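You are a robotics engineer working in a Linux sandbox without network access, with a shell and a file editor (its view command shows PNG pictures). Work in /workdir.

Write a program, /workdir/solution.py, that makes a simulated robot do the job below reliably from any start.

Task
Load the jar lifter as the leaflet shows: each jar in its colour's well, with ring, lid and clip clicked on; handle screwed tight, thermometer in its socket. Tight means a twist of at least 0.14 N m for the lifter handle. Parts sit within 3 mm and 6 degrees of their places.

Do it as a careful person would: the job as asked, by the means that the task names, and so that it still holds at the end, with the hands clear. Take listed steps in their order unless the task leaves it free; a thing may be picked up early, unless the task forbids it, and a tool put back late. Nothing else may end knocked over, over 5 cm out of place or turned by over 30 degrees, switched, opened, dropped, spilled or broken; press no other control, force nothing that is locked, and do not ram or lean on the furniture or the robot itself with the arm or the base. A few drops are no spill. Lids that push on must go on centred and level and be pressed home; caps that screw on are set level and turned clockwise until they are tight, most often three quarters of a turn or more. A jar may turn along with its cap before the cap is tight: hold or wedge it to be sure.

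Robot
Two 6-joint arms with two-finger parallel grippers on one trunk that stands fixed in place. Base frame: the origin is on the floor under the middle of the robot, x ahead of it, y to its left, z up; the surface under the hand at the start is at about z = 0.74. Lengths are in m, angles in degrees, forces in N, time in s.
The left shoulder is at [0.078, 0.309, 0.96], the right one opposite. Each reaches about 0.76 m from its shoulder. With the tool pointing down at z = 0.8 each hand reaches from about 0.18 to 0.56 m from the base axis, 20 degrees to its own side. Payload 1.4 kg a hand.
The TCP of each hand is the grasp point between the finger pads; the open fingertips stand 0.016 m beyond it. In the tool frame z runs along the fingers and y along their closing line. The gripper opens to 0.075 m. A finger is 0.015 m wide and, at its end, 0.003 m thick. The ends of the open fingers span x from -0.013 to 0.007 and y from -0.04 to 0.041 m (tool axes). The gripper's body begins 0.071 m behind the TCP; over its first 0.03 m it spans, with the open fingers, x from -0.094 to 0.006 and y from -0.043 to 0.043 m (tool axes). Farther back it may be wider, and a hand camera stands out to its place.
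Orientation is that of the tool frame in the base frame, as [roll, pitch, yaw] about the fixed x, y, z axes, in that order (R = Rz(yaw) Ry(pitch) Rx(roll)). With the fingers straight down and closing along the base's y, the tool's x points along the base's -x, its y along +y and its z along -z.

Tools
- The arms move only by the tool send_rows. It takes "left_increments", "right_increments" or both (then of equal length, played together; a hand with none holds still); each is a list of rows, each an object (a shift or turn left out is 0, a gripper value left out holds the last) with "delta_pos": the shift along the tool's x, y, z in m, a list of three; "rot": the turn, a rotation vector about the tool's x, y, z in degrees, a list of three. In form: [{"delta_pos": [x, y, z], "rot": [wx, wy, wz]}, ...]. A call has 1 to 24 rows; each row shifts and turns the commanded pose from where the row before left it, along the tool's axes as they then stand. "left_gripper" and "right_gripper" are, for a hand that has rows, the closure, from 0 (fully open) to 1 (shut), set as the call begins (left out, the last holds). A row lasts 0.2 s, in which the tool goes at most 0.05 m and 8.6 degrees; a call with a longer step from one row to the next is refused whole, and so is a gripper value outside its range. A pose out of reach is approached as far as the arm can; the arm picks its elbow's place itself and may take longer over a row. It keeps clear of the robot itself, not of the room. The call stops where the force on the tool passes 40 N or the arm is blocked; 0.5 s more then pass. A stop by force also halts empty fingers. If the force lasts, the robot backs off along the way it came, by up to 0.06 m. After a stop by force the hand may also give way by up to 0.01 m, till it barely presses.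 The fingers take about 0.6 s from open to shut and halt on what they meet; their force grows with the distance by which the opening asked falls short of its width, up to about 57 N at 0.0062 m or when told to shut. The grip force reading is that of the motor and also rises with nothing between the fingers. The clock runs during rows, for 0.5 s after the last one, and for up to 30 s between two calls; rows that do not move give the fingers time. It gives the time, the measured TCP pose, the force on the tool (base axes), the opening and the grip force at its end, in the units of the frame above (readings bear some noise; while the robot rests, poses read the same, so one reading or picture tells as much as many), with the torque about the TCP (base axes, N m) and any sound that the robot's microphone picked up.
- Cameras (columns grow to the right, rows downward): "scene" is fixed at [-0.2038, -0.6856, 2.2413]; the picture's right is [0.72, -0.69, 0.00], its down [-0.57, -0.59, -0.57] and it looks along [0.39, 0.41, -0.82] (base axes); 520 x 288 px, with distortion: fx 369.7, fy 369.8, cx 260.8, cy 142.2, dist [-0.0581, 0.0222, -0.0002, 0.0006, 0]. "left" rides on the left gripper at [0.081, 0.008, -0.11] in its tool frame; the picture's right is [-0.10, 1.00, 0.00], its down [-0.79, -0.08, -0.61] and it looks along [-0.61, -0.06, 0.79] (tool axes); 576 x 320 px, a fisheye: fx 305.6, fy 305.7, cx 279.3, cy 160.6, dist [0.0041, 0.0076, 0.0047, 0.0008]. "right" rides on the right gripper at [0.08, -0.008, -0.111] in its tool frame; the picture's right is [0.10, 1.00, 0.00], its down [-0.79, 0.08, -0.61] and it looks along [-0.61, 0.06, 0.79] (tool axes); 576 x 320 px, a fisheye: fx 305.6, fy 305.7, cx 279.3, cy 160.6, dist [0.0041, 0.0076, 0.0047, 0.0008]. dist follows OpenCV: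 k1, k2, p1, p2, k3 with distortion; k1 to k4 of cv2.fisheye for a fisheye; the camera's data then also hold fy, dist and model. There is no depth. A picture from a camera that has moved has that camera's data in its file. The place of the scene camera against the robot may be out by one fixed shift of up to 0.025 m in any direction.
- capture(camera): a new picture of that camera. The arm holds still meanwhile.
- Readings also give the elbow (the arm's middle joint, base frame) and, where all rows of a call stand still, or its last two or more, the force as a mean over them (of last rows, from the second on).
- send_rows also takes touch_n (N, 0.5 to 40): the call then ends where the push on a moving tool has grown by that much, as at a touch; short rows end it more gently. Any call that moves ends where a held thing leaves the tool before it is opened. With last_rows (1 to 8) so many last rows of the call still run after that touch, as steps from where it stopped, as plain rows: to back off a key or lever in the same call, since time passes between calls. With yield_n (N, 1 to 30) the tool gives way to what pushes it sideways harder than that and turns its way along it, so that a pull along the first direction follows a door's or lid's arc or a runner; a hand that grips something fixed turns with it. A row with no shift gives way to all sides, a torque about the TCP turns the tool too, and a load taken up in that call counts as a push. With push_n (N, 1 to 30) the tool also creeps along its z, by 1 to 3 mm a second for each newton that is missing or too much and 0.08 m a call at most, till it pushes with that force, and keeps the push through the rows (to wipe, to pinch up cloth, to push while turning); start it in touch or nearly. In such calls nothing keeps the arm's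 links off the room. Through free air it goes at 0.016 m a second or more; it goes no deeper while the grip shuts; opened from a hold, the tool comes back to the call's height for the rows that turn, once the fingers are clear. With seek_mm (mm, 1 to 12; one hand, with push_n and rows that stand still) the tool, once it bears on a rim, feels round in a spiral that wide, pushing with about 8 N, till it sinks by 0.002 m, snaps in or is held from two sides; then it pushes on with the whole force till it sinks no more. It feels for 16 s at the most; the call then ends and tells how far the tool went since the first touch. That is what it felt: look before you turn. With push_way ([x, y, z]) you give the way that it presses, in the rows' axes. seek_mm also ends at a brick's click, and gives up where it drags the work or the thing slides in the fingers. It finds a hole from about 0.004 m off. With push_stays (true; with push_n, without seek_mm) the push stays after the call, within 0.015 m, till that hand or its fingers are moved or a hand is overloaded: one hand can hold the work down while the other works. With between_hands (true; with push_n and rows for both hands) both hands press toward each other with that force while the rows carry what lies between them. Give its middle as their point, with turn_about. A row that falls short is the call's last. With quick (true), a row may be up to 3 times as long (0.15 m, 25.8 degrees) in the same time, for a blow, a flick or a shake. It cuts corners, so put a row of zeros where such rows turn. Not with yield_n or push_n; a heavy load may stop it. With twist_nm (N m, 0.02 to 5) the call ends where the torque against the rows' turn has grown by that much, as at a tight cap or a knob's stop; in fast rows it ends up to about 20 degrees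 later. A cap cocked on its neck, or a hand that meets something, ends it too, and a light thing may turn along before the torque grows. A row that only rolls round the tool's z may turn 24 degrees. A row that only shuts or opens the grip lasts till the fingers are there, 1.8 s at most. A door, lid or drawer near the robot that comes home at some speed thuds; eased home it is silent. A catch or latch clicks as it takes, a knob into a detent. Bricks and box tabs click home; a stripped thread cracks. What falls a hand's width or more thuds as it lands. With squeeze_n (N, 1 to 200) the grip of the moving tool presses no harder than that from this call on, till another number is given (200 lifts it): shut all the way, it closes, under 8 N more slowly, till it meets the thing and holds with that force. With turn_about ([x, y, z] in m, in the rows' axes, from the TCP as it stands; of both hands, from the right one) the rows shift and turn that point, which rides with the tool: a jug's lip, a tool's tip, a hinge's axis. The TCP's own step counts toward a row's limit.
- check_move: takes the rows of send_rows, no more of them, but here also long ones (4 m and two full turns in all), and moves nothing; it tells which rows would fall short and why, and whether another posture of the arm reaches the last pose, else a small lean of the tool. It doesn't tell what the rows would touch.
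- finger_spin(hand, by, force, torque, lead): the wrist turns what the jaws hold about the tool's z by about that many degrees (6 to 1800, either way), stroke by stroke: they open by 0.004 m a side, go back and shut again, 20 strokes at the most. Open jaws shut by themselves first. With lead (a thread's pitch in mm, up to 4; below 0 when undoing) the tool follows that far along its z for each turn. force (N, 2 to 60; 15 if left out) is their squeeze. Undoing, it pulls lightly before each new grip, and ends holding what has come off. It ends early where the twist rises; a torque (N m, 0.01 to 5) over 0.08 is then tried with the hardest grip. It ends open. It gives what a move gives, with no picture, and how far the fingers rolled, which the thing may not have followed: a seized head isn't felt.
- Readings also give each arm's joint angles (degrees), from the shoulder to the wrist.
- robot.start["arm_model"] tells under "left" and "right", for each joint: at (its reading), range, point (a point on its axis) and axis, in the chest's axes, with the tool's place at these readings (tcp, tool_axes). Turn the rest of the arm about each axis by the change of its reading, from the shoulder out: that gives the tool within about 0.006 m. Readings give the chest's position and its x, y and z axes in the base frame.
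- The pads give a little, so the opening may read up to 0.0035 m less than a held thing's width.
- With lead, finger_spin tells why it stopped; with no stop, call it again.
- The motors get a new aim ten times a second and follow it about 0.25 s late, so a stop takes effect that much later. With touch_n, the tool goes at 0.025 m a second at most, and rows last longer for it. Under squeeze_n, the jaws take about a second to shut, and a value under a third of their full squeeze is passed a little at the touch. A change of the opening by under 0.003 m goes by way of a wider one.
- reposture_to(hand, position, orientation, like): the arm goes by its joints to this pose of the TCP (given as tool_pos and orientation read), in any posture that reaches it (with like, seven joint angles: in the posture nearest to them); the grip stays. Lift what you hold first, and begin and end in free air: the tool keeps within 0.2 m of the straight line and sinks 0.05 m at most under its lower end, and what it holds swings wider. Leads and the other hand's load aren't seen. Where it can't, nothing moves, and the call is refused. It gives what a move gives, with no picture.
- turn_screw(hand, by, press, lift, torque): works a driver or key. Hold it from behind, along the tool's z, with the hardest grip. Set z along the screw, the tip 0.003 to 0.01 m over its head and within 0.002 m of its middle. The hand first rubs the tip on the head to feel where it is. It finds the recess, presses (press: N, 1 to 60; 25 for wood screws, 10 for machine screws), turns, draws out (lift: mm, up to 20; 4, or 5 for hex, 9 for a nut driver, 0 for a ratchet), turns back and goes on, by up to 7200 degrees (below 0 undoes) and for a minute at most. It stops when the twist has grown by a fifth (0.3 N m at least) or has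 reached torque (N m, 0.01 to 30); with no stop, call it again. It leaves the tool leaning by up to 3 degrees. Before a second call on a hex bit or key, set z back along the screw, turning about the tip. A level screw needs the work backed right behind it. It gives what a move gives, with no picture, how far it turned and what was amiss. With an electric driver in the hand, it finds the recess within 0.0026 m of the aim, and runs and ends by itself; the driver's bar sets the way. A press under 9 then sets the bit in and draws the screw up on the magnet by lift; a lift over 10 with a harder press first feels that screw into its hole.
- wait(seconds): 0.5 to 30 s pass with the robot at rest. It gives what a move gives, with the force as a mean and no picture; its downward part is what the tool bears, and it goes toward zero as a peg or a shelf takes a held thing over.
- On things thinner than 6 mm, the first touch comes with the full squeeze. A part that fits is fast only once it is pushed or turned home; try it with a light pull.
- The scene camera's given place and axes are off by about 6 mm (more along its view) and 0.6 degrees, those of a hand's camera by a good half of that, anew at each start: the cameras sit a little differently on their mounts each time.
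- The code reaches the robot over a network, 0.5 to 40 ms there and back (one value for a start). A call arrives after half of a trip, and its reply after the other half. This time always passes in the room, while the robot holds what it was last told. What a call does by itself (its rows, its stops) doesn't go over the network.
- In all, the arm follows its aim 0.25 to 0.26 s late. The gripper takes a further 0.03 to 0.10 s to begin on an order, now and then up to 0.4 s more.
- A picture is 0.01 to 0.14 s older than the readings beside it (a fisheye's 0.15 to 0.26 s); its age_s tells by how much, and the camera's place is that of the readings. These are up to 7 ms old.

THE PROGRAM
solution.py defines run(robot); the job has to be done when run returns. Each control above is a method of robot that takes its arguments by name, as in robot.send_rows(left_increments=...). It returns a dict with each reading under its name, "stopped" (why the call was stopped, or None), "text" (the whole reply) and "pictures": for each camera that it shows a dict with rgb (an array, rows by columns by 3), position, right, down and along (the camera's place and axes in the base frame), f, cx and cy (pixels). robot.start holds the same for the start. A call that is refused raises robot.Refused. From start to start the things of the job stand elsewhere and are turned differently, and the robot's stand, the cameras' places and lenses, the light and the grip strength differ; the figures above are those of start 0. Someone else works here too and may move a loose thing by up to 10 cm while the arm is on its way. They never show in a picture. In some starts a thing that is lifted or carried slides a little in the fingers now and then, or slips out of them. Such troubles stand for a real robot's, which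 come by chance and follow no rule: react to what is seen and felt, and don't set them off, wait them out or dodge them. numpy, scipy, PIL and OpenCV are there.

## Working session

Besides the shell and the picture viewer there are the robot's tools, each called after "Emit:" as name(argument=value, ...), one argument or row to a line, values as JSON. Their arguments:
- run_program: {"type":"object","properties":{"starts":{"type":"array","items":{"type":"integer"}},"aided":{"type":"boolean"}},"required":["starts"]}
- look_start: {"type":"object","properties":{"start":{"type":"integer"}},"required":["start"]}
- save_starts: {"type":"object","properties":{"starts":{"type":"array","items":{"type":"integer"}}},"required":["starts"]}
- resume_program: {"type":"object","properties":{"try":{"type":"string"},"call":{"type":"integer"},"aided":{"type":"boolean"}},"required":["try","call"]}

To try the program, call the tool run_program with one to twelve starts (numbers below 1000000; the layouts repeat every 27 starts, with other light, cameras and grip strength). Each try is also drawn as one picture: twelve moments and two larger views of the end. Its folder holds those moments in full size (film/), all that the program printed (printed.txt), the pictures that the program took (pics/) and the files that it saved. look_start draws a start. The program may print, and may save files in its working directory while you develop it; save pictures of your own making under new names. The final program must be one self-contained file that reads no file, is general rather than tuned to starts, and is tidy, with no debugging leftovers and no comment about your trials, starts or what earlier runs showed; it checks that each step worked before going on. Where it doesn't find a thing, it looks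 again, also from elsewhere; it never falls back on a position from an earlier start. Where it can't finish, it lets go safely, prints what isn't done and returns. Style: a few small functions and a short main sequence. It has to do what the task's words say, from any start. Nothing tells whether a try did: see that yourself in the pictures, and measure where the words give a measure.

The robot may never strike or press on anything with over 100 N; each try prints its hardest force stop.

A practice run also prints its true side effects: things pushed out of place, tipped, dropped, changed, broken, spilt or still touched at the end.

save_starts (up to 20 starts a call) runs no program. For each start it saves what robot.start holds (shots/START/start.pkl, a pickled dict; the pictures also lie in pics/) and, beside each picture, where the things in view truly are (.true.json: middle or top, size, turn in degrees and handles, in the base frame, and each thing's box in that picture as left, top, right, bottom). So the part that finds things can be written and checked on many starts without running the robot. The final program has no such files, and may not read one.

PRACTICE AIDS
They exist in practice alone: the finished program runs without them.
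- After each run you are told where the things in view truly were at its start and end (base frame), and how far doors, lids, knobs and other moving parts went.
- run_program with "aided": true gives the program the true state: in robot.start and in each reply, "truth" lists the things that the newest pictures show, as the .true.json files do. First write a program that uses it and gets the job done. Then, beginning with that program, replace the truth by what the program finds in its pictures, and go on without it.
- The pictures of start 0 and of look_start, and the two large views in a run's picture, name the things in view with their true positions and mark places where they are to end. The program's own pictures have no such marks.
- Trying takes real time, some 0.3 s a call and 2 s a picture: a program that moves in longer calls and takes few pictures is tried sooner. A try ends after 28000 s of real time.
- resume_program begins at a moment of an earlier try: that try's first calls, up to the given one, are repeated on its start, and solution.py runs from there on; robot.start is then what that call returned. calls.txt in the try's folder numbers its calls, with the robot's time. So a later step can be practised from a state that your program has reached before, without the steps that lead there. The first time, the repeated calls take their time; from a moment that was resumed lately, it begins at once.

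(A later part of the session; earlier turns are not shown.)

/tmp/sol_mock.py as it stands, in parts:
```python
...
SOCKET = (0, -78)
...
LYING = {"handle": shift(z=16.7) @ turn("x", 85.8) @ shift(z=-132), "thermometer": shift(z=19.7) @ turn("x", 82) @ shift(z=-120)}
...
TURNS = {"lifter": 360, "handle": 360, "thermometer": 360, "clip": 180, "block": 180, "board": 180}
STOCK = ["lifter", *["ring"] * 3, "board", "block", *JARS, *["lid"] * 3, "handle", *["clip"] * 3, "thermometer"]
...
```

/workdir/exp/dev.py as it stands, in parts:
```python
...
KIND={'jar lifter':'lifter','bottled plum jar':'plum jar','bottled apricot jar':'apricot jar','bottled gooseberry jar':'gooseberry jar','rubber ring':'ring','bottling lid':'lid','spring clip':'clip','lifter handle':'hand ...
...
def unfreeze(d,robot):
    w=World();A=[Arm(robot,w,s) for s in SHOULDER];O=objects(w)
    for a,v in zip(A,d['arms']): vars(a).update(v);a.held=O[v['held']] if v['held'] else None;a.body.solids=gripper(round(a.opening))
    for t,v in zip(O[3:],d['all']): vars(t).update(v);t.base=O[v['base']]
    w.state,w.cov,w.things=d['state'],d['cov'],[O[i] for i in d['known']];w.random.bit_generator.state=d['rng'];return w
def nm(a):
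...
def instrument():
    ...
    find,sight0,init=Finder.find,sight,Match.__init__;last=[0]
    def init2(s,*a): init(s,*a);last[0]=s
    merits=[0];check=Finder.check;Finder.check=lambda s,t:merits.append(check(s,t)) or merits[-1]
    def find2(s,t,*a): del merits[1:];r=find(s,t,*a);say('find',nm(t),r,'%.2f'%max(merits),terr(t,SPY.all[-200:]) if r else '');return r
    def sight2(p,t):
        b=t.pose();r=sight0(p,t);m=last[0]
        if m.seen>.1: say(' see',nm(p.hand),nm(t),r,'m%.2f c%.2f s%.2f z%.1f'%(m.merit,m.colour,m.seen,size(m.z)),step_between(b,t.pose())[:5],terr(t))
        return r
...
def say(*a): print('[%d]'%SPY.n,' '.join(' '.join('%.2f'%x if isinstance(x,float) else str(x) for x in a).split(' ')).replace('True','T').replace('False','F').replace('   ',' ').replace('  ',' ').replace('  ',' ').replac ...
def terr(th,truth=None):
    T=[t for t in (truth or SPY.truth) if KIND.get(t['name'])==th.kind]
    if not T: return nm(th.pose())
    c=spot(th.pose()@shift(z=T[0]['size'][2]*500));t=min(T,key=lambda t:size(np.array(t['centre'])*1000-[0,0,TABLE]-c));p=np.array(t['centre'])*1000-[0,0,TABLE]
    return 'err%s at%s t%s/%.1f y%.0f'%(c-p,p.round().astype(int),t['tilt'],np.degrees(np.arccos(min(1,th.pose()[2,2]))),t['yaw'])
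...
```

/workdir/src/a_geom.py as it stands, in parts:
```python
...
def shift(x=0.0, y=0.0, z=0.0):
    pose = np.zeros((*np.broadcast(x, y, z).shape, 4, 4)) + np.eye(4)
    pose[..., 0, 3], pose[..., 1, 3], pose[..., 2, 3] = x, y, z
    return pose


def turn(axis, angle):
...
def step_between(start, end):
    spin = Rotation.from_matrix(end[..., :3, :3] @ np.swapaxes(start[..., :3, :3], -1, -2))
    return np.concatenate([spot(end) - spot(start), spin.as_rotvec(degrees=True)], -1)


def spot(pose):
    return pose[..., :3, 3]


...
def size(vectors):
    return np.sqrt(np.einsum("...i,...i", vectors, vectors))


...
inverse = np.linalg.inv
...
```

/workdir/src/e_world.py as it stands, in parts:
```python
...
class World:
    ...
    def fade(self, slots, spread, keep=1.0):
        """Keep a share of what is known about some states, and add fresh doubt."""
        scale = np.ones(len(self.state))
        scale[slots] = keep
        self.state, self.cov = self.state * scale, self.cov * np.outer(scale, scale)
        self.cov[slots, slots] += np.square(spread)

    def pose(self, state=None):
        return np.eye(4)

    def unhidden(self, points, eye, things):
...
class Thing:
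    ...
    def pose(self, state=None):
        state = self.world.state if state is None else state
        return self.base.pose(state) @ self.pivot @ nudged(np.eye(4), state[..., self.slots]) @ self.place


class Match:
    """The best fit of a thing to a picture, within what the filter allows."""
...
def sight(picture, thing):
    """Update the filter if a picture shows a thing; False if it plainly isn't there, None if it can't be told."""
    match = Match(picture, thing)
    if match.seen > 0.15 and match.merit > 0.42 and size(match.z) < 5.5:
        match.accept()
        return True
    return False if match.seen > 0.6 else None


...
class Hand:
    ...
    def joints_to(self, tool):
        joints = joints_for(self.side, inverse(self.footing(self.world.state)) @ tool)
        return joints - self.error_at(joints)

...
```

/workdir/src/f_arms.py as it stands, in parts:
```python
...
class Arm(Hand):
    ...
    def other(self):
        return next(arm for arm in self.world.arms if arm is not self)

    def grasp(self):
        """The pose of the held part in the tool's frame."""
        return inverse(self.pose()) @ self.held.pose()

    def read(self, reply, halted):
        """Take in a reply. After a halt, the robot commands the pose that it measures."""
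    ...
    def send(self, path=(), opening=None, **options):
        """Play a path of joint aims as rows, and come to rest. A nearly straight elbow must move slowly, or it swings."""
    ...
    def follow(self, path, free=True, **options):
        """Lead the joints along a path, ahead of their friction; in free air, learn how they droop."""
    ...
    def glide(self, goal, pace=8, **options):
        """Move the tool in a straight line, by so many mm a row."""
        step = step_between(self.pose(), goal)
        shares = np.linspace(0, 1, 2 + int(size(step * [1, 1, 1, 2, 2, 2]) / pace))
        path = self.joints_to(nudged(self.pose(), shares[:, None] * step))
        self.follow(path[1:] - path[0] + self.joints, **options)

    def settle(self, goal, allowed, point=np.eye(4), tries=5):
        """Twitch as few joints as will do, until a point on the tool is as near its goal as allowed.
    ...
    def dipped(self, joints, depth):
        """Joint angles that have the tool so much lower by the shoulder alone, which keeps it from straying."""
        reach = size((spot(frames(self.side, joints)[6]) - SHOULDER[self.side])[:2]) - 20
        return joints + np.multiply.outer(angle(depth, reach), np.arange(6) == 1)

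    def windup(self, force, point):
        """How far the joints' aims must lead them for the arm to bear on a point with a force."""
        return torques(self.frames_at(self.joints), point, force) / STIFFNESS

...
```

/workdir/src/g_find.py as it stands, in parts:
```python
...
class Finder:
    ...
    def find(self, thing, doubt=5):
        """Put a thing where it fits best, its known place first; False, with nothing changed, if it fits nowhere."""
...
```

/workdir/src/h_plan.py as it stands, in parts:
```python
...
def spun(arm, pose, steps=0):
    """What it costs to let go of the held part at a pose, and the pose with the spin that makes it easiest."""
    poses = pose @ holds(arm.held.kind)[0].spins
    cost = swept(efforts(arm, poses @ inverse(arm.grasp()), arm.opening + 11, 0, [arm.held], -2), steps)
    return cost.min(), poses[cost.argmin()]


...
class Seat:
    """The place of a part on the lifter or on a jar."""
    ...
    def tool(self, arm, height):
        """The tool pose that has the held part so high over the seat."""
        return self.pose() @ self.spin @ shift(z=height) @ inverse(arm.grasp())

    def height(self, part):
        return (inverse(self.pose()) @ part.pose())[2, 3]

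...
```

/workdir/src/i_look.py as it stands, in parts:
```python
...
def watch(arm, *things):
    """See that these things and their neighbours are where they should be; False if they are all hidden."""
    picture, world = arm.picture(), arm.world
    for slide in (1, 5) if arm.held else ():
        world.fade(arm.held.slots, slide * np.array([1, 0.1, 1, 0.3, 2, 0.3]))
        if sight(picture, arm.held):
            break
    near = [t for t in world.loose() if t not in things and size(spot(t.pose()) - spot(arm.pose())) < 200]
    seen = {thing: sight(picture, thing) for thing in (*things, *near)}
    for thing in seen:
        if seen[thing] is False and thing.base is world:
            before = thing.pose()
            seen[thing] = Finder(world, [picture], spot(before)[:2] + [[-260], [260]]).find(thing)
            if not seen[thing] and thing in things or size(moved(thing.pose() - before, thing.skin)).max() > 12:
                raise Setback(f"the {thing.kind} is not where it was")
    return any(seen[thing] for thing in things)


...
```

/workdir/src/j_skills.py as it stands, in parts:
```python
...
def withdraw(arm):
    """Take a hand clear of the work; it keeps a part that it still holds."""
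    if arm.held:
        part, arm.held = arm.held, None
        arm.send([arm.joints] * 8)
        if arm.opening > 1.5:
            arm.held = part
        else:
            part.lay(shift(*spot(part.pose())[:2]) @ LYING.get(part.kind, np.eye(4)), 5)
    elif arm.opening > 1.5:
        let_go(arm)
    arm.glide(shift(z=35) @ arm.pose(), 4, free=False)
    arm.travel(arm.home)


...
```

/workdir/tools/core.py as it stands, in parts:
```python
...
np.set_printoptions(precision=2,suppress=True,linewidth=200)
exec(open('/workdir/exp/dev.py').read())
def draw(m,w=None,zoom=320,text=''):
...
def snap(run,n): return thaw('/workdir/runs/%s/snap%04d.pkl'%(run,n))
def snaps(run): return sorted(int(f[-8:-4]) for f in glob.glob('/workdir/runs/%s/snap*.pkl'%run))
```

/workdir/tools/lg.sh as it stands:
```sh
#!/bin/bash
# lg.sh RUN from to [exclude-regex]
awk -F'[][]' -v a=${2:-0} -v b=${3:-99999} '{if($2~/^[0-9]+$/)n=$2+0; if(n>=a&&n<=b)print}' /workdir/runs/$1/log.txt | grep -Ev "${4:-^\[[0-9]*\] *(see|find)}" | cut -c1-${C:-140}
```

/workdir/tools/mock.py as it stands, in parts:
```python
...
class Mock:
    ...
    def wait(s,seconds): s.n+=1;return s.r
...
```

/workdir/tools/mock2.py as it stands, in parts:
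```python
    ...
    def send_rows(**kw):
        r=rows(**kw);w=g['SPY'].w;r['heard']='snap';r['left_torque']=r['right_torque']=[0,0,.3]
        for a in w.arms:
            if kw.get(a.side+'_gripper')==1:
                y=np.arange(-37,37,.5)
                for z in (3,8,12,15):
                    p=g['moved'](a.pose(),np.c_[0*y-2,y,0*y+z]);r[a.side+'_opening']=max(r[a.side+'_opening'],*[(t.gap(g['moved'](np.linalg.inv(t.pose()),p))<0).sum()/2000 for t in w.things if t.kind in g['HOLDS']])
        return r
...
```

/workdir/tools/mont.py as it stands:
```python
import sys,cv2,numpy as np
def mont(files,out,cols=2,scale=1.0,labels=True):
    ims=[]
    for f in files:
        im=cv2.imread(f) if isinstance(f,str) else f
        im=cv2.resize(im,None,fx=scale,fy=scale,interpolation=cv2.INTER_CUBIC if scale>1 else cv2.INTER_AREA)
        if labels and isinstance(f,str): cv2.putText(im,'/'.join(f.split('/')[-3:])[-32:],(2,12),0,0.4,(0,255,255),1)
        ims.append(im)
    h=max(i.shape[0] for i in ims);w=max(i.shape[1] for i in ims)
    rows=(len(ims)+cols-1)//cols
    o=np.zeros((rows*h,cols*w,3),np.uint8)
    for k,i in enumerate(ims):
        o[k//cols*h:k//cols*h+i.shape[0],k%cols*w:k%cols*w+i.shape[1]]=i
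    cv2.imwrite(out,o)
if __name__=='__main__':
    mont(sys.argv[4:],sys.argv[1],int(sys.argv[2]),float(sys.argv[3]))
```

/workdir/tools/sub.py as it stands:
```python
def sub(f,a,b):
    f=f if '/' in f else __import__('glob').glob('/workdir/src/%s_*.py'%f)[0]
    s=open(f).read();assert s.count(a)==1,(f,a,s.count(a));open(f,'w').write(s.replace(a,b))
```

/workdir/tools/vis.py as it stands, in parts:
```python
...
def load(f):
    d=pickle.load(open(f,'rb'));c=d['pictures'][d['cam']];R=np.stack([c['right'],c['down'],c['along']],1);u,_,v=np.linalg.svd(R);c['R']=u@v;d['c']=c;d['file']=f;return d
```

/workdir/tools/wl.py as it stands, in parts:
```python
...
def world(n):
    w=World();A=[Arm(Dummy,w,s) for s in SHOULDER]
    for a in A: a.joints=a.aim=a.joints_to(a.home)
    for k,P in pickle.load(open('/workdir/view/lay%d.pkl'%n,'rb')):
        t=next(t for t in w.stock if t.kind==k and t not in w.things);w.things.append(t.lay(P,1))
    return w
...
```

```bash
cd /workdir; cat > tools/peck.py <<'E'
exec(open('/workdir/tools/core.py').read())
import re
np.set_printoptions(precision=1)
for run in [r.split('/')[-1] for a in sys.argv[1:] for r in sorted(glob.glob('/workdir/runs/%s*'%a))]:
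    S=snaps(run);kind=None
    for l in open('runs/%s/log.txt'%run):
        if '> insert' in l: kind=l.split('[')[2].split('/')[0]
        if 'AIM' in l and kind in('handle','thermometer'):
            n=int(l[1:].split(']')[0])
            if n+2 not in S: continue
            try: w,a,p,T=snap(run,n+2)
            except Exception as e: print(run,e);break
            part=a.other.held
            if not part: continue
            sight(p,w.lifter);sight(p,part);seat=Seat(kind,w.lifter,(0,0) if kind=='handle' else SOCKET)
            d=step_between(seat.pose(),part.pose());t=[t for t in T if KIND.get(t['name'])==kind]
            print(run,n,kind[:3],d[:2],'miss %.1f'%size(d[:2]),'below %.1f'%(seat.entry-d[2]),'true below',t and round(seat.pose()[2,3]+seat.entry+740-1000*t[0]['foot_top_z'][0]))
E
python3 tools/peck.py 023 024
```

```text
023_start1 159 han [-0.5  0.2] miss 0.6 below 4.0 true below 4
023_start11 148 han [0.0 1.3] miss 1.3 below 0.5 true below 0
023_start11 162 han [-1.3 -0.1] miss 1.3 below 0.5 true below 0
023_start11 181 han [-0.6 -0.9] miss 1.1 below 1.0 true below 1
023_start11 202 han [ 0.0 -0.2] miss 0.2 below 4.4 true below 4
023_start11 1610 the [-1.2  2.1] miss 2.4 below 4.6 true below 3
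023_start11 1712 the [-16.4 -11.5] miss 20.0 below 12.2 true below 14
023_start7 143 han [-0.2  0.7] miss 0.7 below 1.8 true below 1
023_start7 152 han [ 0.6 -0.3] miss 0.7 below 3.5 true below 4
023_start7 1321 the [0.7 1.2] miss 1.4 below -0.0 true below 1
023_start7 1332 the [1.1 3.5] miss 3.7 below 0.2 true below 0
023_start7 1353 the [-1.2 -1.9] miss 2.2 below 6.3 true below 7
024_start15 227 han [ 1.7 -1.4] miss 2.2 below -0.4 true below 0
024_start15 243 han [-1.0 -0.6] miss 1.2 below -0.5 true below 0
024_start15 264 han [ 0.5 -1.4] miss 1.5 below -0.5 true below 1
024_start15 284 han [1.7 0.2] miss 1.8 below -1.0 true below 0
024_start15 301 han [-2.9  1.2] miss 3.1 below 0.1 true below 1
024_start15 318 han [-0.4 -0.7] miss 0.8 below -0.7 true below 0
024_start15 337 han [-0.1  0.1] miss 0.1 below -0.4 true below 1
024_start15 358 han [-0.7 -1.6] miss 1.7 below -0.8 true below 0
024_start15 377 han [1.5 1.1] miss 1.9 below -0.7 true below 0
024_start15 391 han [-1.0  0.3] miss 1.1 below 1.9 true below 3
024_start15 409 han [-0.9  0.3] miss 0.9 below -0.5 true below 1
024_start15 430 han [0.3 1.4] miss 1.4 below -1.1 true below 1
024_start15 495 han [-0.2 -0.5] miss 0.6 below 1.5 true below 2
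024_start15 516 han [-0.8  0.6] miss 1.0 below 0.7 true below 1
024_start17 482 han [-1.3 -1.5] miss 2.1 below 4.4 true below 5
024_start18 241 han [0.1 0.1] miss 0.2 below 1.4 true below 2
024_start18 265 han [0.2 0.5] miss 0.5 below 3.6 true below 4
024_start20 296 han [ 0.2 -1.9] miss 1.9 below 4.4 true below 5
```

```bash
cd /workdir; cat > exp/common.py <<'E'
def resumed(robot,run,n):
    d=pickle.load(gzip.open('/workdir/runs/%s/snap%04d.pkl'%(run,n)));robot.start=robot.wait(seconds=.5);w=unfreeze(d,robot);SPY.w=w;return w
def tz(kind):
    t=[t for t in SPY.truth if KIND.get(t['name'])==kind];return t and (round(1000*t[0]['foot_top_z'][0]-740),[round(1000*x) for x in t[0]['centre'][:2]],t[0]['tilt'],t[0]['yaw'])
E
cat > exp/p7.py <<'E'
import os
def main(robot):
    w=resumed(robot,'024_start15',208);eye,a=w.arms;part=a.held;seat=Seat('handle',w.lifter);rng=np.random.default_rng(1)
    say({k:v for k,v in os.environ.items() if 'THREAD' in k or 'MALLOC' in k},cv2.getNumThreads())
    seat.spin=inverse(seat.pose())@spun(a,seat.pose(),10)[1]
    def look(tag):
        eye.look(w.lifter,part);say('X',tag,step_between(seat.pose(),part.pose())[:5],tz('handle'),tz('lifter'))
    for n in range(12):
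        off=spot(turn('z',rng.uniform(0,360))@shift(1.5))
        a.glide(shift(*off)@seat.tool(a,14),2);a.settle(shift(*off)@seat.tool(a,13),[1,1,2,2,2,15],a.grasp(),2);look('hover')
        m=n%4
        if m<2:
            r=robot.send_rows(right_increments=[{}]*3,push_n=3,seek_mm=[5,10][m],push_way=(-a.pose()[2,:3]).tolist());a.read(r,True);say(r['text'][-300:].split('\n')[-1],r['time'])
        else:
            a.follow(a.dipped(a.joints,np.linspace(2,seat.height(part)-10+6,5)),free=False);look('dip')
            t=np.linspace(0,1,44);xy=spot(turn('z',t*360*5)@shift(1+t*[3,5][m-2]))
            path=a.joints_to(shift(*xy.T)@seat.tool(a,10));a.follow(path+a.windup([0,0,-1.5],spot(part.pose())),free=False)
        look('method %d'%m)
        a.send([a.joints]);a.glide(shift(z=16-seat.height(part))@a.pose(),1.5,free=False);look('up')
E
./mk exp/p7.py
```

```text
(no output)
```

Emit:
resume_program(
  try="024_start15",
  call=208,
  aided=true,
)

```text
start 15: the program ran to its end; ended at 845 s after 127 calls; force stops 0; side effects: lifter handle is still touched; picture: runs/025_start15/film.png
truly, at the start (base frame, m): jar lifter middle [0.46, 0.1, 0.761], turned -90.0 degrees; bottled plum jar middle [0.501, 0.289, 0.781], turned 142.0 degrees; rubber ring middle [0.435, -0.069, 0.762], turned -90.0 degrees; bottling lid middle [0.286, -0.128, 0.747], turned -71.0 degrees; bottled apricot jar middle [0.508, 0.553, 0.781], turned -100.0 degrees; rubber ring middle [0.435, -0.155, 0.762], turned -90.0 degrees; bottling lid middle [0.602, -0.238, 0.747], turned -92.0 degrees; bottled gooseberry jar middle [0.421, 0.421, 0.781], turned 89.0 degrees; rubber ring middle [0.435, -0.241, 0.762], turned -90.0 degrees; bottling lid middle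 [0.727, -0.124, 0.747], turned 67.0 degrees; bottling thermometer middle [0.651, 0.007, 0.752], turned -138.0 degrees; spring clip middle [0.605, 0.191, 0.759], turned 105.0 degrees; spring clip middle [0.302, 0.262, 0.759], turned 110.0 degrees; spring clip middle [0.556, 0.377, 0.759], turned 80.0 degrees; lifter handle middle [0.551, -0.041, 0.752], turned 119.0 degrees; ring board middle [0.435, -0.155, 0.752], turned -90.0 degrees
truly, at the end (base frame, m): jar lifter middle [0.457, 0.078, 0.761], turned -95.0 degrees; bottled plum jar middle [0.501, 0.289, 0.781], turned 142.0 degrees; rubber ring middle [0.435, -0.069, 0.762], turned -90.0 degrees; bottling lid middle [0.286, -0.128, 0.747], turned -71.0 degrees; bottled apricot jar middle [0.508, 0.553, 0.781], turned -100.0 degrees; rubber ring middle [0.435, -0.155, 0.762], turned -90.0 degrees; bottling lid middle [0.602, -0.238, 0.747], turned -92.0 degrees; bottled gooseberry jar middle [0.421, 0.421, 0.781], turned 89.0 degrees; rubber ring middle [0.435, -0.241, 0.762], turned -90.0 degrees; bottling lid middle [0.478, -0.346, 0.747], turned 113.0 degrees; bottling thermometer middle [0.651, 0.007, 0.752], turned -138.0 degrees; spring clip middle [0.605, 0.191, 0.759], turned 105.0 degrees; spring clip middle [0.302, 0.262, 0.759], turned 110.0 degrees; spring clip middle [0.556, 0.377, 0.759], turned 80.0 degrees; lifter handle middle [0.457, 0.078, 0.848], turned -178.0 degrees; drilled block middle [0.625, -0.1, 0.759], turned -90.0 degrees
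```

```bash
cd /workdir; r=$(ls -t runs | head -1); echo $r; C=330 tools/lg.sh $r
```

```text
025_start15
[1] {'OPENBLAS_NUM_THREADS': '1', 'OMP_NUM_THREADS': '1'} 2
[5] X hover [-1.0 0.5 12.3 1.0 -0.6] (36, [458, 100], 1, -174.0) (0, [460, 100], 0, -90.0)
[6]  !! stopped in row 3 (right hand): it sank and bears again, or is held from two sides; the com ['the right tool went since the first touch: [0.0019, 0.0053, -0.0141]']
[6] stopped in row 3 (right hand): it sank and bears again, or is held from two sides; the commanded pose is now the measured one 566.10
[7] X method 0 [9.4 14.8 -11.6 3.9 -0.3] (11, [467, 111], 3, -174.0) (0, [460, 100], 0, -90.0)
[10] X up [6.1 10.1 2.9 2.5 -0.5] (26, [464, 108], 2, -174.0) (0, [460, 100], 0, -90.0)
[14] X hover [-0.2 -2.4 12.3 0.5 -1.9] (34, [457, 99], 1, -173.0) (0, [460, 100], 0, -90.0)
[15]  !! ['the right tool went since the first touch: [0.0042, 0.0054, -0.0052]']
[15] chest axes: [[1.0, 0.0, 0.0], [0.0, 1.0, 0.0], [0.0, 0.0, 1.0]] 595.50
[16] X method 1 [2.0 11.8 5.0 3.1 0.9] (30, [460, 105], 0, -178.0) (0, [460, 105], 0, -87.0)
[19] X up [0.9 10.9 6.1 3.0 0.6] (30, [460, 104], 0, -177.0) (0, [460, 103], 0, -87.0)
[23] X hover [1.1 2.5 7.2 -0.1 -0.7] (30, [460, 102], 0, -179.0) (0, [460, 102], 0, -88.0)
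[25] X dip [1.3 2.1 5.8 -0.1 -0.7] (30, [460, 102], 0, -179.0) (0, [460, 102], 0, -88.0)
[28] X method 2 [-4.6 -2.2 6.6 -1.1 -0.7] (30, [455, 98], 0, -176.0) (0, [455, 98], 0, -84.0)
[31] X up [-6.0 -3.9 9.5 -1.6 -0.8] (30, [454, 97], 1, -176.0) (0, [453, 97], 0, -82.0)
[35] X hover [-3.9 -4.9 9.2 -1.3 -0.9] (30, [454, 97], 0, -176.0) (0, [453, 97], 0, -82.0)
[37] X dip [-4.5 -4.8 7.7 -1.4 -0.9] (30, [454, 97], 0, -176.0) (0, [453, 97], 0, -82.0)
[40] X method 3 [-5.0 -3.2 6.1 -1.1 0.2] (30, [455, 97], 1, -176.0) (-1, [453, 97], 1, -82.0)
[43] X up [-7.1 -2.3 7.2 -0.9 0.2] (30, [454, 97], 1, -175.0) (0, [453, 97], 0, -82.0)
[47] X hover [-5.9 -2.7 6.3 -0.7 0.2] (30, [454, 97], 0, -176.0) (0, [453, 97], 0, -82.0)
[48]  !! ['the right tool went since the first touch: [0.0026, -0.0127, 0.0002]']
[48] chest axes: [[1.0, 0.0, 0.0], [0.0, 1.0, 0.0], [0.0, 0.0, 1.0]] 663.70
[49] X method 0 [1.5 -2.5 6.3 5.7 3.4] (31, [458, 85], 1, 179.0) (-2, [459, 87], 1, -84.0)
[52] X up [2.7 -13.3 6.3 4.5 2.4] (30, [460, 75], 0, 178.0) (0, [460, 75], 0, -93.0)
[56] X hover [-5.4 -20.3 4.7 -1.9 -3.0] (30, [456, 81], 3, -177.0) (0, [457, 77], 0, -95.0)
[57]  !! ['the right tool went since the first touch: [0.0006, 0.0068, 0.0]']
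[57] chest axes: [[1.0, 0.0, 0.0001], [0.0, 1.0, 0.0001], [-0.0001, -0.0001, 1.0]] 690.90
[58] X method 1 [-4.1 -10.2 4.3 -0.3 -2.7] (30, [457, 84], 6, -176.0) (0, [457, 77], 0, -95.0)
[61] X up [-5.6 -8.6 8.0 -0.4 -2.5] (32, [456, 85], 6, -176.0) (0, [457, 77], 0, -95.0)
[65] X hover [-0.4 -5.1 6.3 -0.6 -0.5] (29, [459, 86], 7, -174.0) (0, [457, 78], 0, -95.0)
[67] X dip [-2.1 -3.9 5.1 -0.7 -0.5] (29, [459, 86], 7, -174.0) (0, [457, 78], 0, -95.0)
[70] X method 2 [-0.5 -1.3 4.5 -0.6 -0.5] (29, [460, 88], 9, -176.0) (0, [457, 78], 0, -95.0)
[73] X up [-0.7 -1.1 6.7 -0.4 -0.8] (29, [459, 88], 9, -176.0) (0, [457, 78], 0, -95.0)
[77] X hover [0.2 2.1 7.2 0.2 -0.4] (29, [459, 89], 10, -176.0) (0, [457, 78], 0, -95.0)
[79] X dip [0.5 3.9 5.2 0.6 -0.3] (29, [459, 90], 10, -175.0) (0, [457, 78], 0, -95.0)
[82] X method 3 [-1.8 4.3 4.9 0.1 0.1] (29, [459, 90], 10, -175.0) (0, [457, 78], 0, -95.0)
[85] X up [-0.2 4.1 7.1 0.4 -0.1] (29, [459, 90], 10, -175.0) (0, [457, 78], 0, -95.0)
[89] X hover [-5.7 1.0 10.3 -0.6 1.3] (32, [454, 87], 10, -178.0) (0, [457, 78], 0, -95.0)
[90]  !! ['the right tool went since the first touch: [-0.0016, -0.0049, 0.0001]']
[90] chest axes: [[1.0, 0.0, 0.0001], [0.0, 1.0, 0.0], [-0.0001, 0.0, 1.0]] 760.10
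[91] X method 0 [2.8 8.3 9.5 7.5 4.0] (34, [457, 88], 3, -177.0) (0, [457, 78], 0, -95.0)
[94] X up [-0.8 3.0 10.4 6.6 3.4] (34, [454, 83], 4, -177.0) (0, [457, 78], 0, -95.0)
[98] X hover [-11.7 -15.8 -11.5 -3.7 -2.3] (11, [449, 77], 13, -178.0) (0, [457, 78], 0, -95.0)
[99]  !! ['the right tool went since the first touch: [-0.0041, 0.0008, -0.0015]']
[99] chest axes: [[1.0, 0.0, 0.0], [0.0, 1.0, 0.0], [0.0, 0.0, 1.0]] 787.20
[100] X method 1 [-1.2 -6.0 -16.1 5.2 -2.9] (9, [449, 75], 15, -180.0) (0, [457, 78], 0, -95.0)
[103] X up [-11.7 -13.2 -7.1 1.2 -3.3] (16, [444, 75], 12, -180.0) (0, [457, 78], 0, -95.0)
[107] X hover [-18.0 -11.4 -7.8 -5.2 -0.4] (14, [443, 82], 14, -176.0) (0, [457, 78], 0, -95.0)
[109] X dip [-24.3 -11.3 -13.0 -7.0 0.4] (9, [440, 82], 15, -176.0) (0, [457, 78], 0, -95.0)
[112] X method 2 [-14.0 -9.5 -14.5 -5.6 0.9] (8, [449, 82], 13, -178.0) (0, [457, 78], 0, -95.0)
[115] X up [-18.8 -10.5 3.6 -8.6 1.9] (25, [446, 84], 16, -178.0) (0, [457, 78], 0, -95.0)
[119] X hover [-10.7 -1.2 -2.4 -4.8 1.9] (19, [450, 91], 13, -177.0) (0, [457, 78], 0, -95.0)
[121] X dip [-12.4 -1.2 -9.3 -6.2 3.1] (12, [450, 91], 13, -178.0) (0, [457, 78], 0, -95.0)
[124] X method 3 [-9.0 -13.0 -14.4 -5.4 1.0] (8, [454, 78], 14, -178.0) (0, [457, 78], 0, -95.0)
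[127] X up [-5.4 -15.1 9.4 -7.1 2.4] (32, [457, 78], 15, -178.0) (0, [457, 78], 0, -95.0)
[127] cpu 17.98
```

```bash
cd /workdir; cat > /tmp/e.py <<'E'
exec(open('/workdir/tools/sub.py').read())
sub('e','''    match = Match(picture, thing)
    if match.seen > 0.15 and''','''    world, cov, match = thing.world, thing.world.cov, Match(picture, thing)
    if match.seen > 0.3 and match.merit < 0.78 and thing.kind in STOCK and not isinstance(thing.base, Thing):
        thing.jolt(7)
        jolted = Match(picture, thing)
        match, world.cov = (jolted, world.cov) if jolted.merit > max(match.merit, 0.42) + 0.08 else (match, cov)
    if match.seen > 0.15 and''')
sub('e','''    def pose(self, state=None):
        state = self.world.state if state is None else state
        return self.base''','''    def jolt(self, distance):
        """Allow for its having slid about so far on the table or in the fingers."""
        lying = self.kind in LYING
        ways = [1, 1, lying / 7, lying / 2, 0, self.kind in TURNS] if self.base is self.world else [0.7, 0.07, 0.7, 0.3, 1.4, 0.3]
        self.world.fade(self.slots, distance * np.array(ways))

    def pose(self, state=None):
        state = self.world.state if state is None else state
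        return self.base''')
sub('i','''    for slide in (1, 5) if arm.held else ():
        world.fade(arm.held.slots, slide * np.array([1, 0.1, 1, 0.3, 2, 0.3]))
        if sight(picture, arm.held):
            break
''','''    if arm.held:
        arm.held.jolt(1.4)
        sight(picture, arm.held)
''')
sub('/workdir/exp/dev.py','''    def init2(s,*a): init(s,*a);last[0]=s''','''    def init2(s,*a): init(s,*a);last.append(s)
    acc=Match.accept
    def acc2(s): acc(s);s.taken=1
    Match.accept=acc2''')
sub('/workdir/exp/dev.py','''        b=t.pose();r=sight0(p,t);m=last[0]
        if m.seen>.1: say(' see',nm(p.hand),nm(t),r,''','''        b=t.pose();del last[:];r=sight0(p,t);j=len(last)>1 and hasattr(last[1],'taken');m=last[j]
        if m.seen>.1: say('JOLT m%.2f'%last[0].merit if j else ' see',nm(p.hand),nm(t),r,''')
sub('/workdir/exp/dev.py','''def find2(s,t,*a): del merits[1:];r=find(s,t,*a);''','''def find2(s,t,*a): del merits[1:];r=find(s,t,*a);del last[:];''')
E
python3 /tmp/e.py
cat > exp/p7.py <<'E'
def main(robot):
    w=resumed(robot,'024_start15',208);eye,a=w.arms;part=a.held;seat=Seat('handle',w.lifter);rng=np.random.default_rng(1)
    seat.spin=start=inverse(seat.pose())@spun(a,seat.pose(),10)[1]
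    def look(tag):
        part.jolt(.4);w.lifter.jolt(.2);eye.look(w.lifter,part);say('X',tag,step_between(seat.pose(),part.pose())[:5],tz('handle'),tz('lifter'))
    for n in range(12):
        off=spot(turn('z',rng.uniform(0,360))@shift(1.5));seat.spin=start
        a.glide(shift(*off)@seat.tool(a,14),3);a.settle(shift(*off)@seat.tool(a,13),[1,1,2,2,2,15],a.grasp(),2)
        m=n%4
        a.follow(a.dipped(a.joints,np.linspace(2,seat.height(part)-10+6,5)),free=False);look('dip')
        if tz('handle')[0]>32:
            t=np.linspace(0,1,44);xy=spot(turn('z',t*360*5)@shift(1+t*[2,4][m%2]))
            path=a.joints_to(shift(*xy.T)@seat.tool(a,10));a.follow(path+a.windup([0,0,-[1,2.5][m//2]],spot(part.pose())),free=False)
            look('method %d'%m)
        if 25<tz('handle')[0]<33:
            seat.spin=start@turn('z',25);a.glide(seat.tool(a,5),5,free=False)
        a.glide(shift(z=18-seat.height(part))@a.pose(),2,free=False);look('up')
        if tz('handle')[0]<35: break
E
./mk exp/p7.py
```

```text
(no output)
```

Emit:
resume_program(
  try="024_start15",
  call=208,
  aided=true,
)

```text
start 15: the program ran to its end; ended at 606 s after 25 calls; force stops 0; side effects: lifter handle is still touched; picture: runs/026_start15/film.png
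truly, at the start (base frame, m): jar lifter middle [0.46, 0.1, 0.761], turned -90.0 degrees; bottled plum jar middle [0.501, 0.289, 0.781], turned 142.0 degrees; rubber ring middle [0.435, -0.069, 0.762], turned -90.0 degrees; bottling lid middle [0.286, -0.128, 0.747], turned -71.0 degrees; bottled apricot jar middle [0.508, 0.553, 0.781], turned -100.0 degrees; rubber ring middle [0.435, -0.155, 0.762], turned -90.0 degrees; bottling lid middle [0.602, -0.238, 0.747], turned -92.0 degrees; bottled gooseberry jar middle [0.421, 0.421, 0.781], turned 89.0 degrees; rubber ring middle [0.435, -0.241, 0.762], turned -90.0 degrees; bottling lid middle [0.727, -0.124, 0.747], turned 67.0 degrees; bottling thermometer middle [0.651, 0.007, 0.752], turned -138.0 degrees; spring clip middle [0.605, 0.191, 0.759], turned 105.0 degrees; spring clip middle [0.302, 0.262, 0.759], turned 110.0 degrees; spring clip middle [0.556, 0.377, 0.759], turned 80.0 degrees; lifter handle middle [0.551, -0.041, 0.752], turned 119.0 degrees; ring board middle [0.435, -0.155, 0.752], turned -90.0 degrees
truly, at the end (base frame, m): jar lifter middle [0.463, 0.097, 0.763], turned -48.0 degrees; bottled plum jar middle [0.501, 0.289, 0.781], turned 142.0 degrees; rubber ring middle [0.435, -0.069, 0.762], turned -90.0 degrees; bottling lid middle [0.286, -0.128, 0.747], turned -71.0 degrees; bottled apricot jar middle [0.508, 0.553, 0.781], turned -100.0 degrees; rubber ring middle [0.435, -0.155, 0.762], turned -90.0 degrees; bottling lid middle [0.602, -0.238, 0.747], turned -92.0 degrees; bottled gooseberry jar middle [0.421, 0.421, 0.781], turned 89.0 degrees; rubber ring middle [0.435, -0.241, 0.762], turned -90.0 degrees; bottling lid middle [0.478, -0.346, 0.747], turned 113.0 degrees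; bottling thermometer middle [0.651, 0.007, 0.752], turned -138.0 degrees; spring clip middle [0.605, 0.191, 0.759], turned 105.0 degrees; spring clip middle [0.302, 0.262, 0.759], turned 110.0 degrees; spring clip middle [0.556, 0.377, 0.759], turned 80.0 degrees; lifter handle middle [0.461, 0.096, 0.845], turned -136.0 degrees; drilled block middle [0.625, -0.1, 0.759], turned -90.0 degrees
```

```bash
cd /workdir; r=$(ls -t runs | head -1); echo $r; C=330 tools/lg.sh $r
```

```text
026_start15
[6] X dip [-0.3 0.6 7.8 0.6 0.1] (33, [459, 100], 1, -176.0) (0, [460, 100], 0, -90.0)
[9] X method 0 [0.0 0.5 5.4 -0.1 0.2] (30, [460, 100], 0, -176.0) (0, [460, 100], 0, -90.0)
[12] JOLT m0.31 L lifter T m0.86 c0.71 s0.77 z2.9 [6.7 -3.8 0.0 0.0 0.0] err[-13.8 -0.0 0.0] at[467 96 21] t0/0.0 y-71
[12] X up [-0.5 0.5 13.6 -0.3 -0.1] (37, [467, 96], 0, -154.0) (0, [467, 96], 0, -71.0)
[17] X dip [-1.3 0.1 9.6 -1.2 1.0] (33, [468, 95], 1, -159.0) (0, [467, 96], 0, -71.0)
[20] X method 1 [-0.7 -0.1 5.7 -0.6 0.2] (30, [467, 95], 0, -158.0) (0, [466, 95], 0, -71.0)
[25] JOLT m0.20 L lifter T m0.71 c0.74 s0.74 z3.4 [-2.2 1.7 0.0 -0.0 0.0] err[-12.1 0.1 -2.0] at[463 97 23] t2/0.0 y-48
[25] X up [1.0 24.8 11.6 4.5 8.5] (32, [461, 96], 2, -136.0) (-1, [463, 97], 2, -48.0)
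[25] cpu 4.86
```

```bash
cd /workdir; cat > exp/p7.py <<'E'
def main(robot):
    w=resumed(robot,'024_start15',208);eye,a=w.arms;part=a.held;seat=Seat('handle',w.lifter);rng=np.random.default_rng(2)
    home=spun(a,seat.pose(),10)[1]
    def spin(d): seat.spin=inverse(seat.pose())@shift(*spot(seat.pose()-home))@home@turn('z',d)
    def look(tag):
        part.jolt(.4);w.lifter.jolt(.2);eye.look(w.lifter,part);say('X',tag,step_between(seat.pose(),part.pose())[:5],tz('handle'),tz('lifter'))
    for n in range(16):
        off=spot(turn('z',rng.uniform(0,360))@shift(2.2));spin(0)
        a.glide(shift(*off)@seat.tool(a,15),3);a.settle(shift(*off)@seat.tool(a,13),[1,1,2,2,2,15],a.grasp(),2)
        m=n%4
        a.follow(a.dipped(a.joints,np.linspace(2,seat.height(part)-10+6,5)),free=False);look('dip')
        if tz('handle')[0]>32:
            t=np.linspace(0,1,44);xy=spot(turn('z',t*360*5)@shift(1+t*[2,4][m%2]))
            path=a.joints_to(shift(*xy.T)@seat.tool(a,10));a.follow(path+a.windup([0,0,-[1,2.5][m//2]],spot(part.pose())),free=False)
            look('method %d'%m)
        for k in range(4):
            if k: spin(8*k);a.glide(seat.tool(a,12),2,free=False)
            a.glide(seat.tool(a,18),2,free=False);look('up')
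            if tz('handle')[0]>37: break
        else: break
E
./mk exp/p7.py
```

```text
(no output)
```

Emit:
resume_program(
  try="024_start15",
  call=208,
  aided=true,
)

```text
start 15: the program ran to its end; ended at 926 s after 197 calls; force stops 0; side effects: lifter handle is still touched; picture: runs/027_start15/film.png
truly, at the start (base frame, m): jar lifter middle [0.46, 0.1, 0.761], turned -90.0 degrees; bottled plum jar middle [0.501, 0.289, 0.781], turned 142.0 degrees; rubber ring middle [0.435, -0.069, 0.762], turned -90.0 degrees; bottling lid middle [0.286, -0.128, 0.747], turned -71.0 degrees; bottled apricot jar middle [0.508, 0.553, 0.781], turned -100.0 degrees; rubber ring middle [0.435, -0.155, 0.762], turned -90.0 degrees; bottling lid middle [0.602, -0.238, 0.747], turned -92.0 degrees; bottled gooseberry jar middle [0.421, 0.421, 0.781], turned 89.0 degrees; rubber ring middle [0.435, -0.241, 0.762], turned -90.0 degrees; bottling lid middle [0.727, -0.124, 0.747], turned 67.0 degrees; bottling thermometer middle [0.651, 0.007, 0.752], turned -138.0 degrees; spring clip middle [0.605, 0.191, 0.759], turned 105.0 degrees; spring clip middle [0.302, 0.262, 0.759], turned 110.0 degrees; spring clip middle [0.556, 0.377, 0.759], turned 80.0 degrees; lifter handle middle [0.551, -0.041, 0.752], turned 119.0 degrees; ring board middle [0.435, -0.155, 0.752], turned -90.0 degrees
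truly, at the end (base frame, m): jar lifter middle [0.458, 0.096, 0.761], turned -91.0 degrees; bottled plum jar middle [0.501, 0.289, 0.781], turned 142.0 degrees; rubber ring middle [0.435, -0.069, 0.762], turned -90.0 degrees; bottling lid middle [0.286, -0.128, 0.747], turned -71.0 degrees; bottled apricot jar middle [0.508, 0.553, 0.781], turned -100.0 degrees; rubber ring middle [0.435, -0.155, 0.762], turned -90.0 degrees; bottling lid middle [0.602, -0.238, 0.747], turned -92.0 degrees; bottled gooseberry jar middle [0.421, 0.421, 0.781], turned 89.0 degrees; rubber ring middle [0.435, -0.241, 0.762], turned -90.0 degrees; bottling lid middle [0.478, -0.346, 0.747], turned 113.0 degrees; bottling thermometer middle [0.651, 0.007, 0.752], turned -138.0 degrees; spring clip middle [0.605, 0.191, 0.759], turned 105.0 degrees; spring clip middle [0.302, 0.262, 0.759], turned 110.0 degrees; spring clip middle [0.556, 0.377, 0.759], turned 80.0 degrees; lifter handle middle [0.458, 0.095, 0.853], turned -169.0 degrees; ring board middle [0.435, -0.155, 0.752], turned -90.0 degrees
```

```bash
cd /workdir; r=$(ls -t runs | head -1); echo $r; C=110 tools/lg.sh $r
```

```text
027_start15
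[6] X dip [0.3 3.2 9.6 0.8 -0.2] (35, [461, 101], 1, -175.0) (0, [460, 100], 0, -90.0)
[9] X method 0 [-0.5 0.8 5.7 -0.1 0.0] (30, [460, 100], 0, -176.0) (0, [460, 100], 0, -90.0)
[11] X up [0.1 0.1 13.8 -0.1 -0.0] (37, [461, 99], 0, -176.0) (0, [460, 100], 0, -90.0)
[14] X up [-0.0 -0.1 17.1 -0.3 0.1] (41, [461, 99], 0, -169.0) (0, [460, 100], 0, -90.0)
[19] X dip [-2.3 1.8 10.7 -1.0 1.0] (34, [460, 100], 1, -177.0) (0, [460, 100], 0, -90.0)
[22] X method 1 [-1.3 1.0 6.4 -0.3 0.1] (30, [460, 99], 0, -177.0) (0, [460, 99], 0, -90.0)
[24] X up [0.4 0.9 14.3 -0.0 0.2] (36, [460, 100], 0, -176.0) (0, [460, 99], 0, -90.0)
[27] X up [-3.8 -1.8 13.6 -0.7 -0.3] (37, [457, 97], 1, -169.0) (0, [460, 99], 0, -90.0)
[30] X up [-0.7 -0.1 18.3 -0.1 0.1] (42, [459, 98], 0, -161.0) (0, [460, 99], 0, -90.0)
[35] X dip [1.0 -1.9 10.7 -0.1 -0.1] (35, [461, 97], 0, -175.0) (0, [460, 99], 0, -90.0)
[38] X method 2 [-0.6 -1.3 10.6 0.1 -0.7] (35, [460, 97], 1, -176.0) (0, [460, 99], 0, -90.0)
[40] X up [-3.3 -3.5 13.7 -0.9 -0.4] (36, [457, 96], 1, -176.0) (0, [460, 99], 0, -90.0)
[43] X up [-1.2 -2.2 17.8 -0.1 -0.3] (41, [459, 97], 0, -169.0) (0, [460, 99], 0, -90.0)
[47] X dip [2.4 0.5 10.9 0.6 -0.6] (35, [462, 99], 1, -174.0) (0, [460, 99], 0, -90.0)
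[50] X method 3 [-1.2 -4.0 11.0 -0.6 -0.2] (35, [460, 95], 1, -176.0) (0, [460, 99], 0, -90.0)
[52] X up [-0.8 -3.1 16.5 -0.4 -0.4] (38, [459, 96], 0, -176.0) (0, [460, 99], 0, -90.0)
[57] X dip [-1.5 -2.4 10.5 0.5 -0.6] (35, [457, 97], 1, -175.0) (0, [460, 99], 0, -90.0)
[60] X method 0 [-1.0 -3.5 10.8 -0.5 -0.2] (35, [460, 95], 0, -176.0) (0, [460, 99], 0, -90.0)
[62] X up [-3.6 -3.2 14.3 -0.9 -0.3] (37, [457, 96], 1, -176.0) (0, [460, 99], 0, -90.0)
[65] X up [-0.5 -2.5 17.3 0.0 -0.4] (41, [460, 96], 0, -168.0) (0, [460, 99], 0, -90.0)
[70] X dip [1.0 -3.2 10.6 0.9 -0.6] (35, [460, 95], 1, -174.0) (0, [460, 99], 0, -90.0)
[73] X method 1 [-0.7 0.2 6.2 -0.2 0.1] (30, [460, 98], 0, -176.0) (0, [460, 98], 0, -91.0)
[75] X up [-1.2 0.2 7.8 -0.2 -0.2] (30, [459, 98], 0, -176.0) (0, [460, 98], 0, -91.0)
[78] X up [0.3 -1.4 16.6 -0.2 -0.1] (41, [461, 96], 0, -169.0) (0, [460, 98], 0, -91.0)
[83] X dip [1.2 0.9 11.1 -0.3 0.0] (35, [462, 98], 0, -176.0) (0, [460, 98], 0, -91.0)
[86] X method 2 [-1.1 -2.7 10.5 -0.6 0.1] (35, [459, 95], 1, -176.0) (0, [460, 98], 0, -91.0)
[88] X up [-2.5 -1.2 15.5 -0.9 -0.2] (38, [458, 97], 1, -176.0) (0, [460, 98], 0, -91.0)
[93] X dip [1.4 0.7 10.8 -0.8 0.3] (35, [463, 98], 1, -178.0) (0, [460, 98], 0, -91.0)
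[96] X method 3 [-0.9 -2.2 11.1 -1.0 0.2] (35, [461, 95], 1, -177.0) (0, [460, 98], 0, -91.0)
[98] X up [-1.4 -1.7 13.7 -1.0 -0.2] (35, [459, 97], 1, -177.0) (0, [460, 98], 0, -91.0)
[101] X up [-1.1 -0.5 15.5 -0.5 0.1] (38, [460, 97], 0, -169.0) (0, [460, 98], 0, -91.0)
[106] X dip [-0.9 3.1 11.2 -0.6 0.6] (35, [461, 100], 1, -177.0) (0, [460, 98], 0, -91.0)
[109] X method 0 [-0.3 0.4 7.0 -0.1 0.2] (30, [459, 98], 0, -176.0) (0, [459, 98], 0, -91.0)
[111] X up [-3.0 -0.9 12.7 -0.7 0.1] (35, [458, 97], 1, -176.0) (0, [459, 98], 0, -91.0)
[114] X up [-1.4 -2.4 18.3 -0.3 -0.2] (42, [459, 95], 0, -169.0) (0, [459, 98], 0, -91.0)
[119] X dip [-2.1 -2.7 10.4 0.4 -0.1] (35, [457, 95], 0, -175.0) (0, [459, 98], 0, -91.0)
[122] X method 1 [-1.9 0.6 8.6 -0.4 0.0] (32, [460, 98], 0, -176.0) (0, [459, 98], 0, -91.0)
[124] X up [-0.1 -0.8 14.5 -0.2 -0.0] (37, [460, 97], 0, -176.0) (0, [459, 98], 0, -91.0)
[127] X up [0.7 -2.3 15.9 0.2 -0.3] (39, [461, 95], 0, -169.0) (0, [459, 98], 0, -91.0)
[131] X dip [-1.2 -2.3 11.5 -0.1 -0.3] (35, [460, 95], 0, -176.0) (0, [459, 98], 0, -91.0)
[134] X method 2 [-1.6 -3.2 11.1 -0.5 -0.5] (35, [459, 95], 1, -176.0) (0, [459, 98], 0, -91.0)
[136] X up [-2.5 -2.8 15.3 -0.7 -0.3] (37, [458, 95], 1, -176.0) (0, [459, 98], 0, -91.0)
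[139] X up [-2.2 -1.7 16.1 -0.4 -0.1] (40, [458, 96], 0, -169.0) (0, [459, 98], 0, -91.0)
[144] X dip [0.2 -0.7 11.5 -0.2 -0.5] (35, [461, 97], 0, -176.0) (0, [459, 98], 0, -91.0)
[147] X method 3 [-1.4 -3.3 11.1 -0.7 -0.8] (35, [459, 95], 1, -176.0) (0, [459, 98], 0, -91.0)
[149] X up [-0.2 -1.2 17.1 -0.5 -0.4] (39, [460, 97], 1, -176.0) (0, [459, 98], 0, -91.0)
[154] X dip [-1.6 2.3 11.0 -0.2 -0.2] (35, [459, 100], 0, -176.0) (0, [459, 98], 0, -91.0)
[157] X method 0 [-0.9 0.8 6.3 -0.0 0.0] (30, [459, 98], 0, -176.0) (0, [459, 98], 0, -91.0)
[159] X up [-1.9 -0.5 12.2 -0.6 -0.0] (35, [458, 97], 0, -176.0) (0, [459, 98], 0, -91.0)
[162] X up [-0.6 -0.6 16.7 -0.1 -0.1] (41, [459, 96], 0, -169.0) (0, [459, 98], 0, -91.0)
[166] X dip [-0.1 -2.9 11.0 0.0 -0.5] (35, [459, 94], 0, -175.0) (0, [459, 98], 0, -91.0)
[169] X method 1 [-1.3 0.4 6.4 0.1 0.0] (30, [459, 96], 0, -176.0) (0, [459, 96], 0, -91.0)
[171] X up [-1.4 -0.0 14.9 -0.3 0.0] (38, [458, 96], 0, -176.0) (0, [458, 96], 0, -91.0)
[176] X dip [-3.3 -1.2 11.1 -0.5 0.3] (35, [457, 94], 1, -177.0) (0, [458, 96], 0, -91.0)
[179] X method 2 [-4.2 -2.3 11.1 -1.0 0.1] (35, [456, 94], 1, -177.0) (0, [458, 96], 0, -91.0)
[181] X up [-4.5 -2.8 14.2 -1.2 -0.0] (36, [455, 94], 1, -177.0) (0, [458, 96], 0, -91.0)
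[184] X up [-1.6 0.3 18.2 -0.1 0.2] (42, [458, 95], 0, -169.0) (0, [458, 96], 0, -91.0)
[189] X dip [-2.7 -2.4 11.0 -0.2 -0.3] (35, [456, 94], 0, -176.0) (0, [458, 96], 0, -91.0)
[192] X method 3 [-2.1 -3.9 10.9 -1.0 0.1] (35, [458, 92], 1, -177.0) (0, [458, 96], 0, -91.0)
[194] X up [-0.0 -2.7 15.4 -0.5 -0.4] (37, [459, 94], 1, -177.0) (0, [458, 96], 0, -91.0)
[197] X up [-1.4 -0.3 16.6 0.1 -0.0] (40, [458, 95], 0, -169.0) (0, [458, 96], 0, -91.0)
[197] cpu 33.58
```

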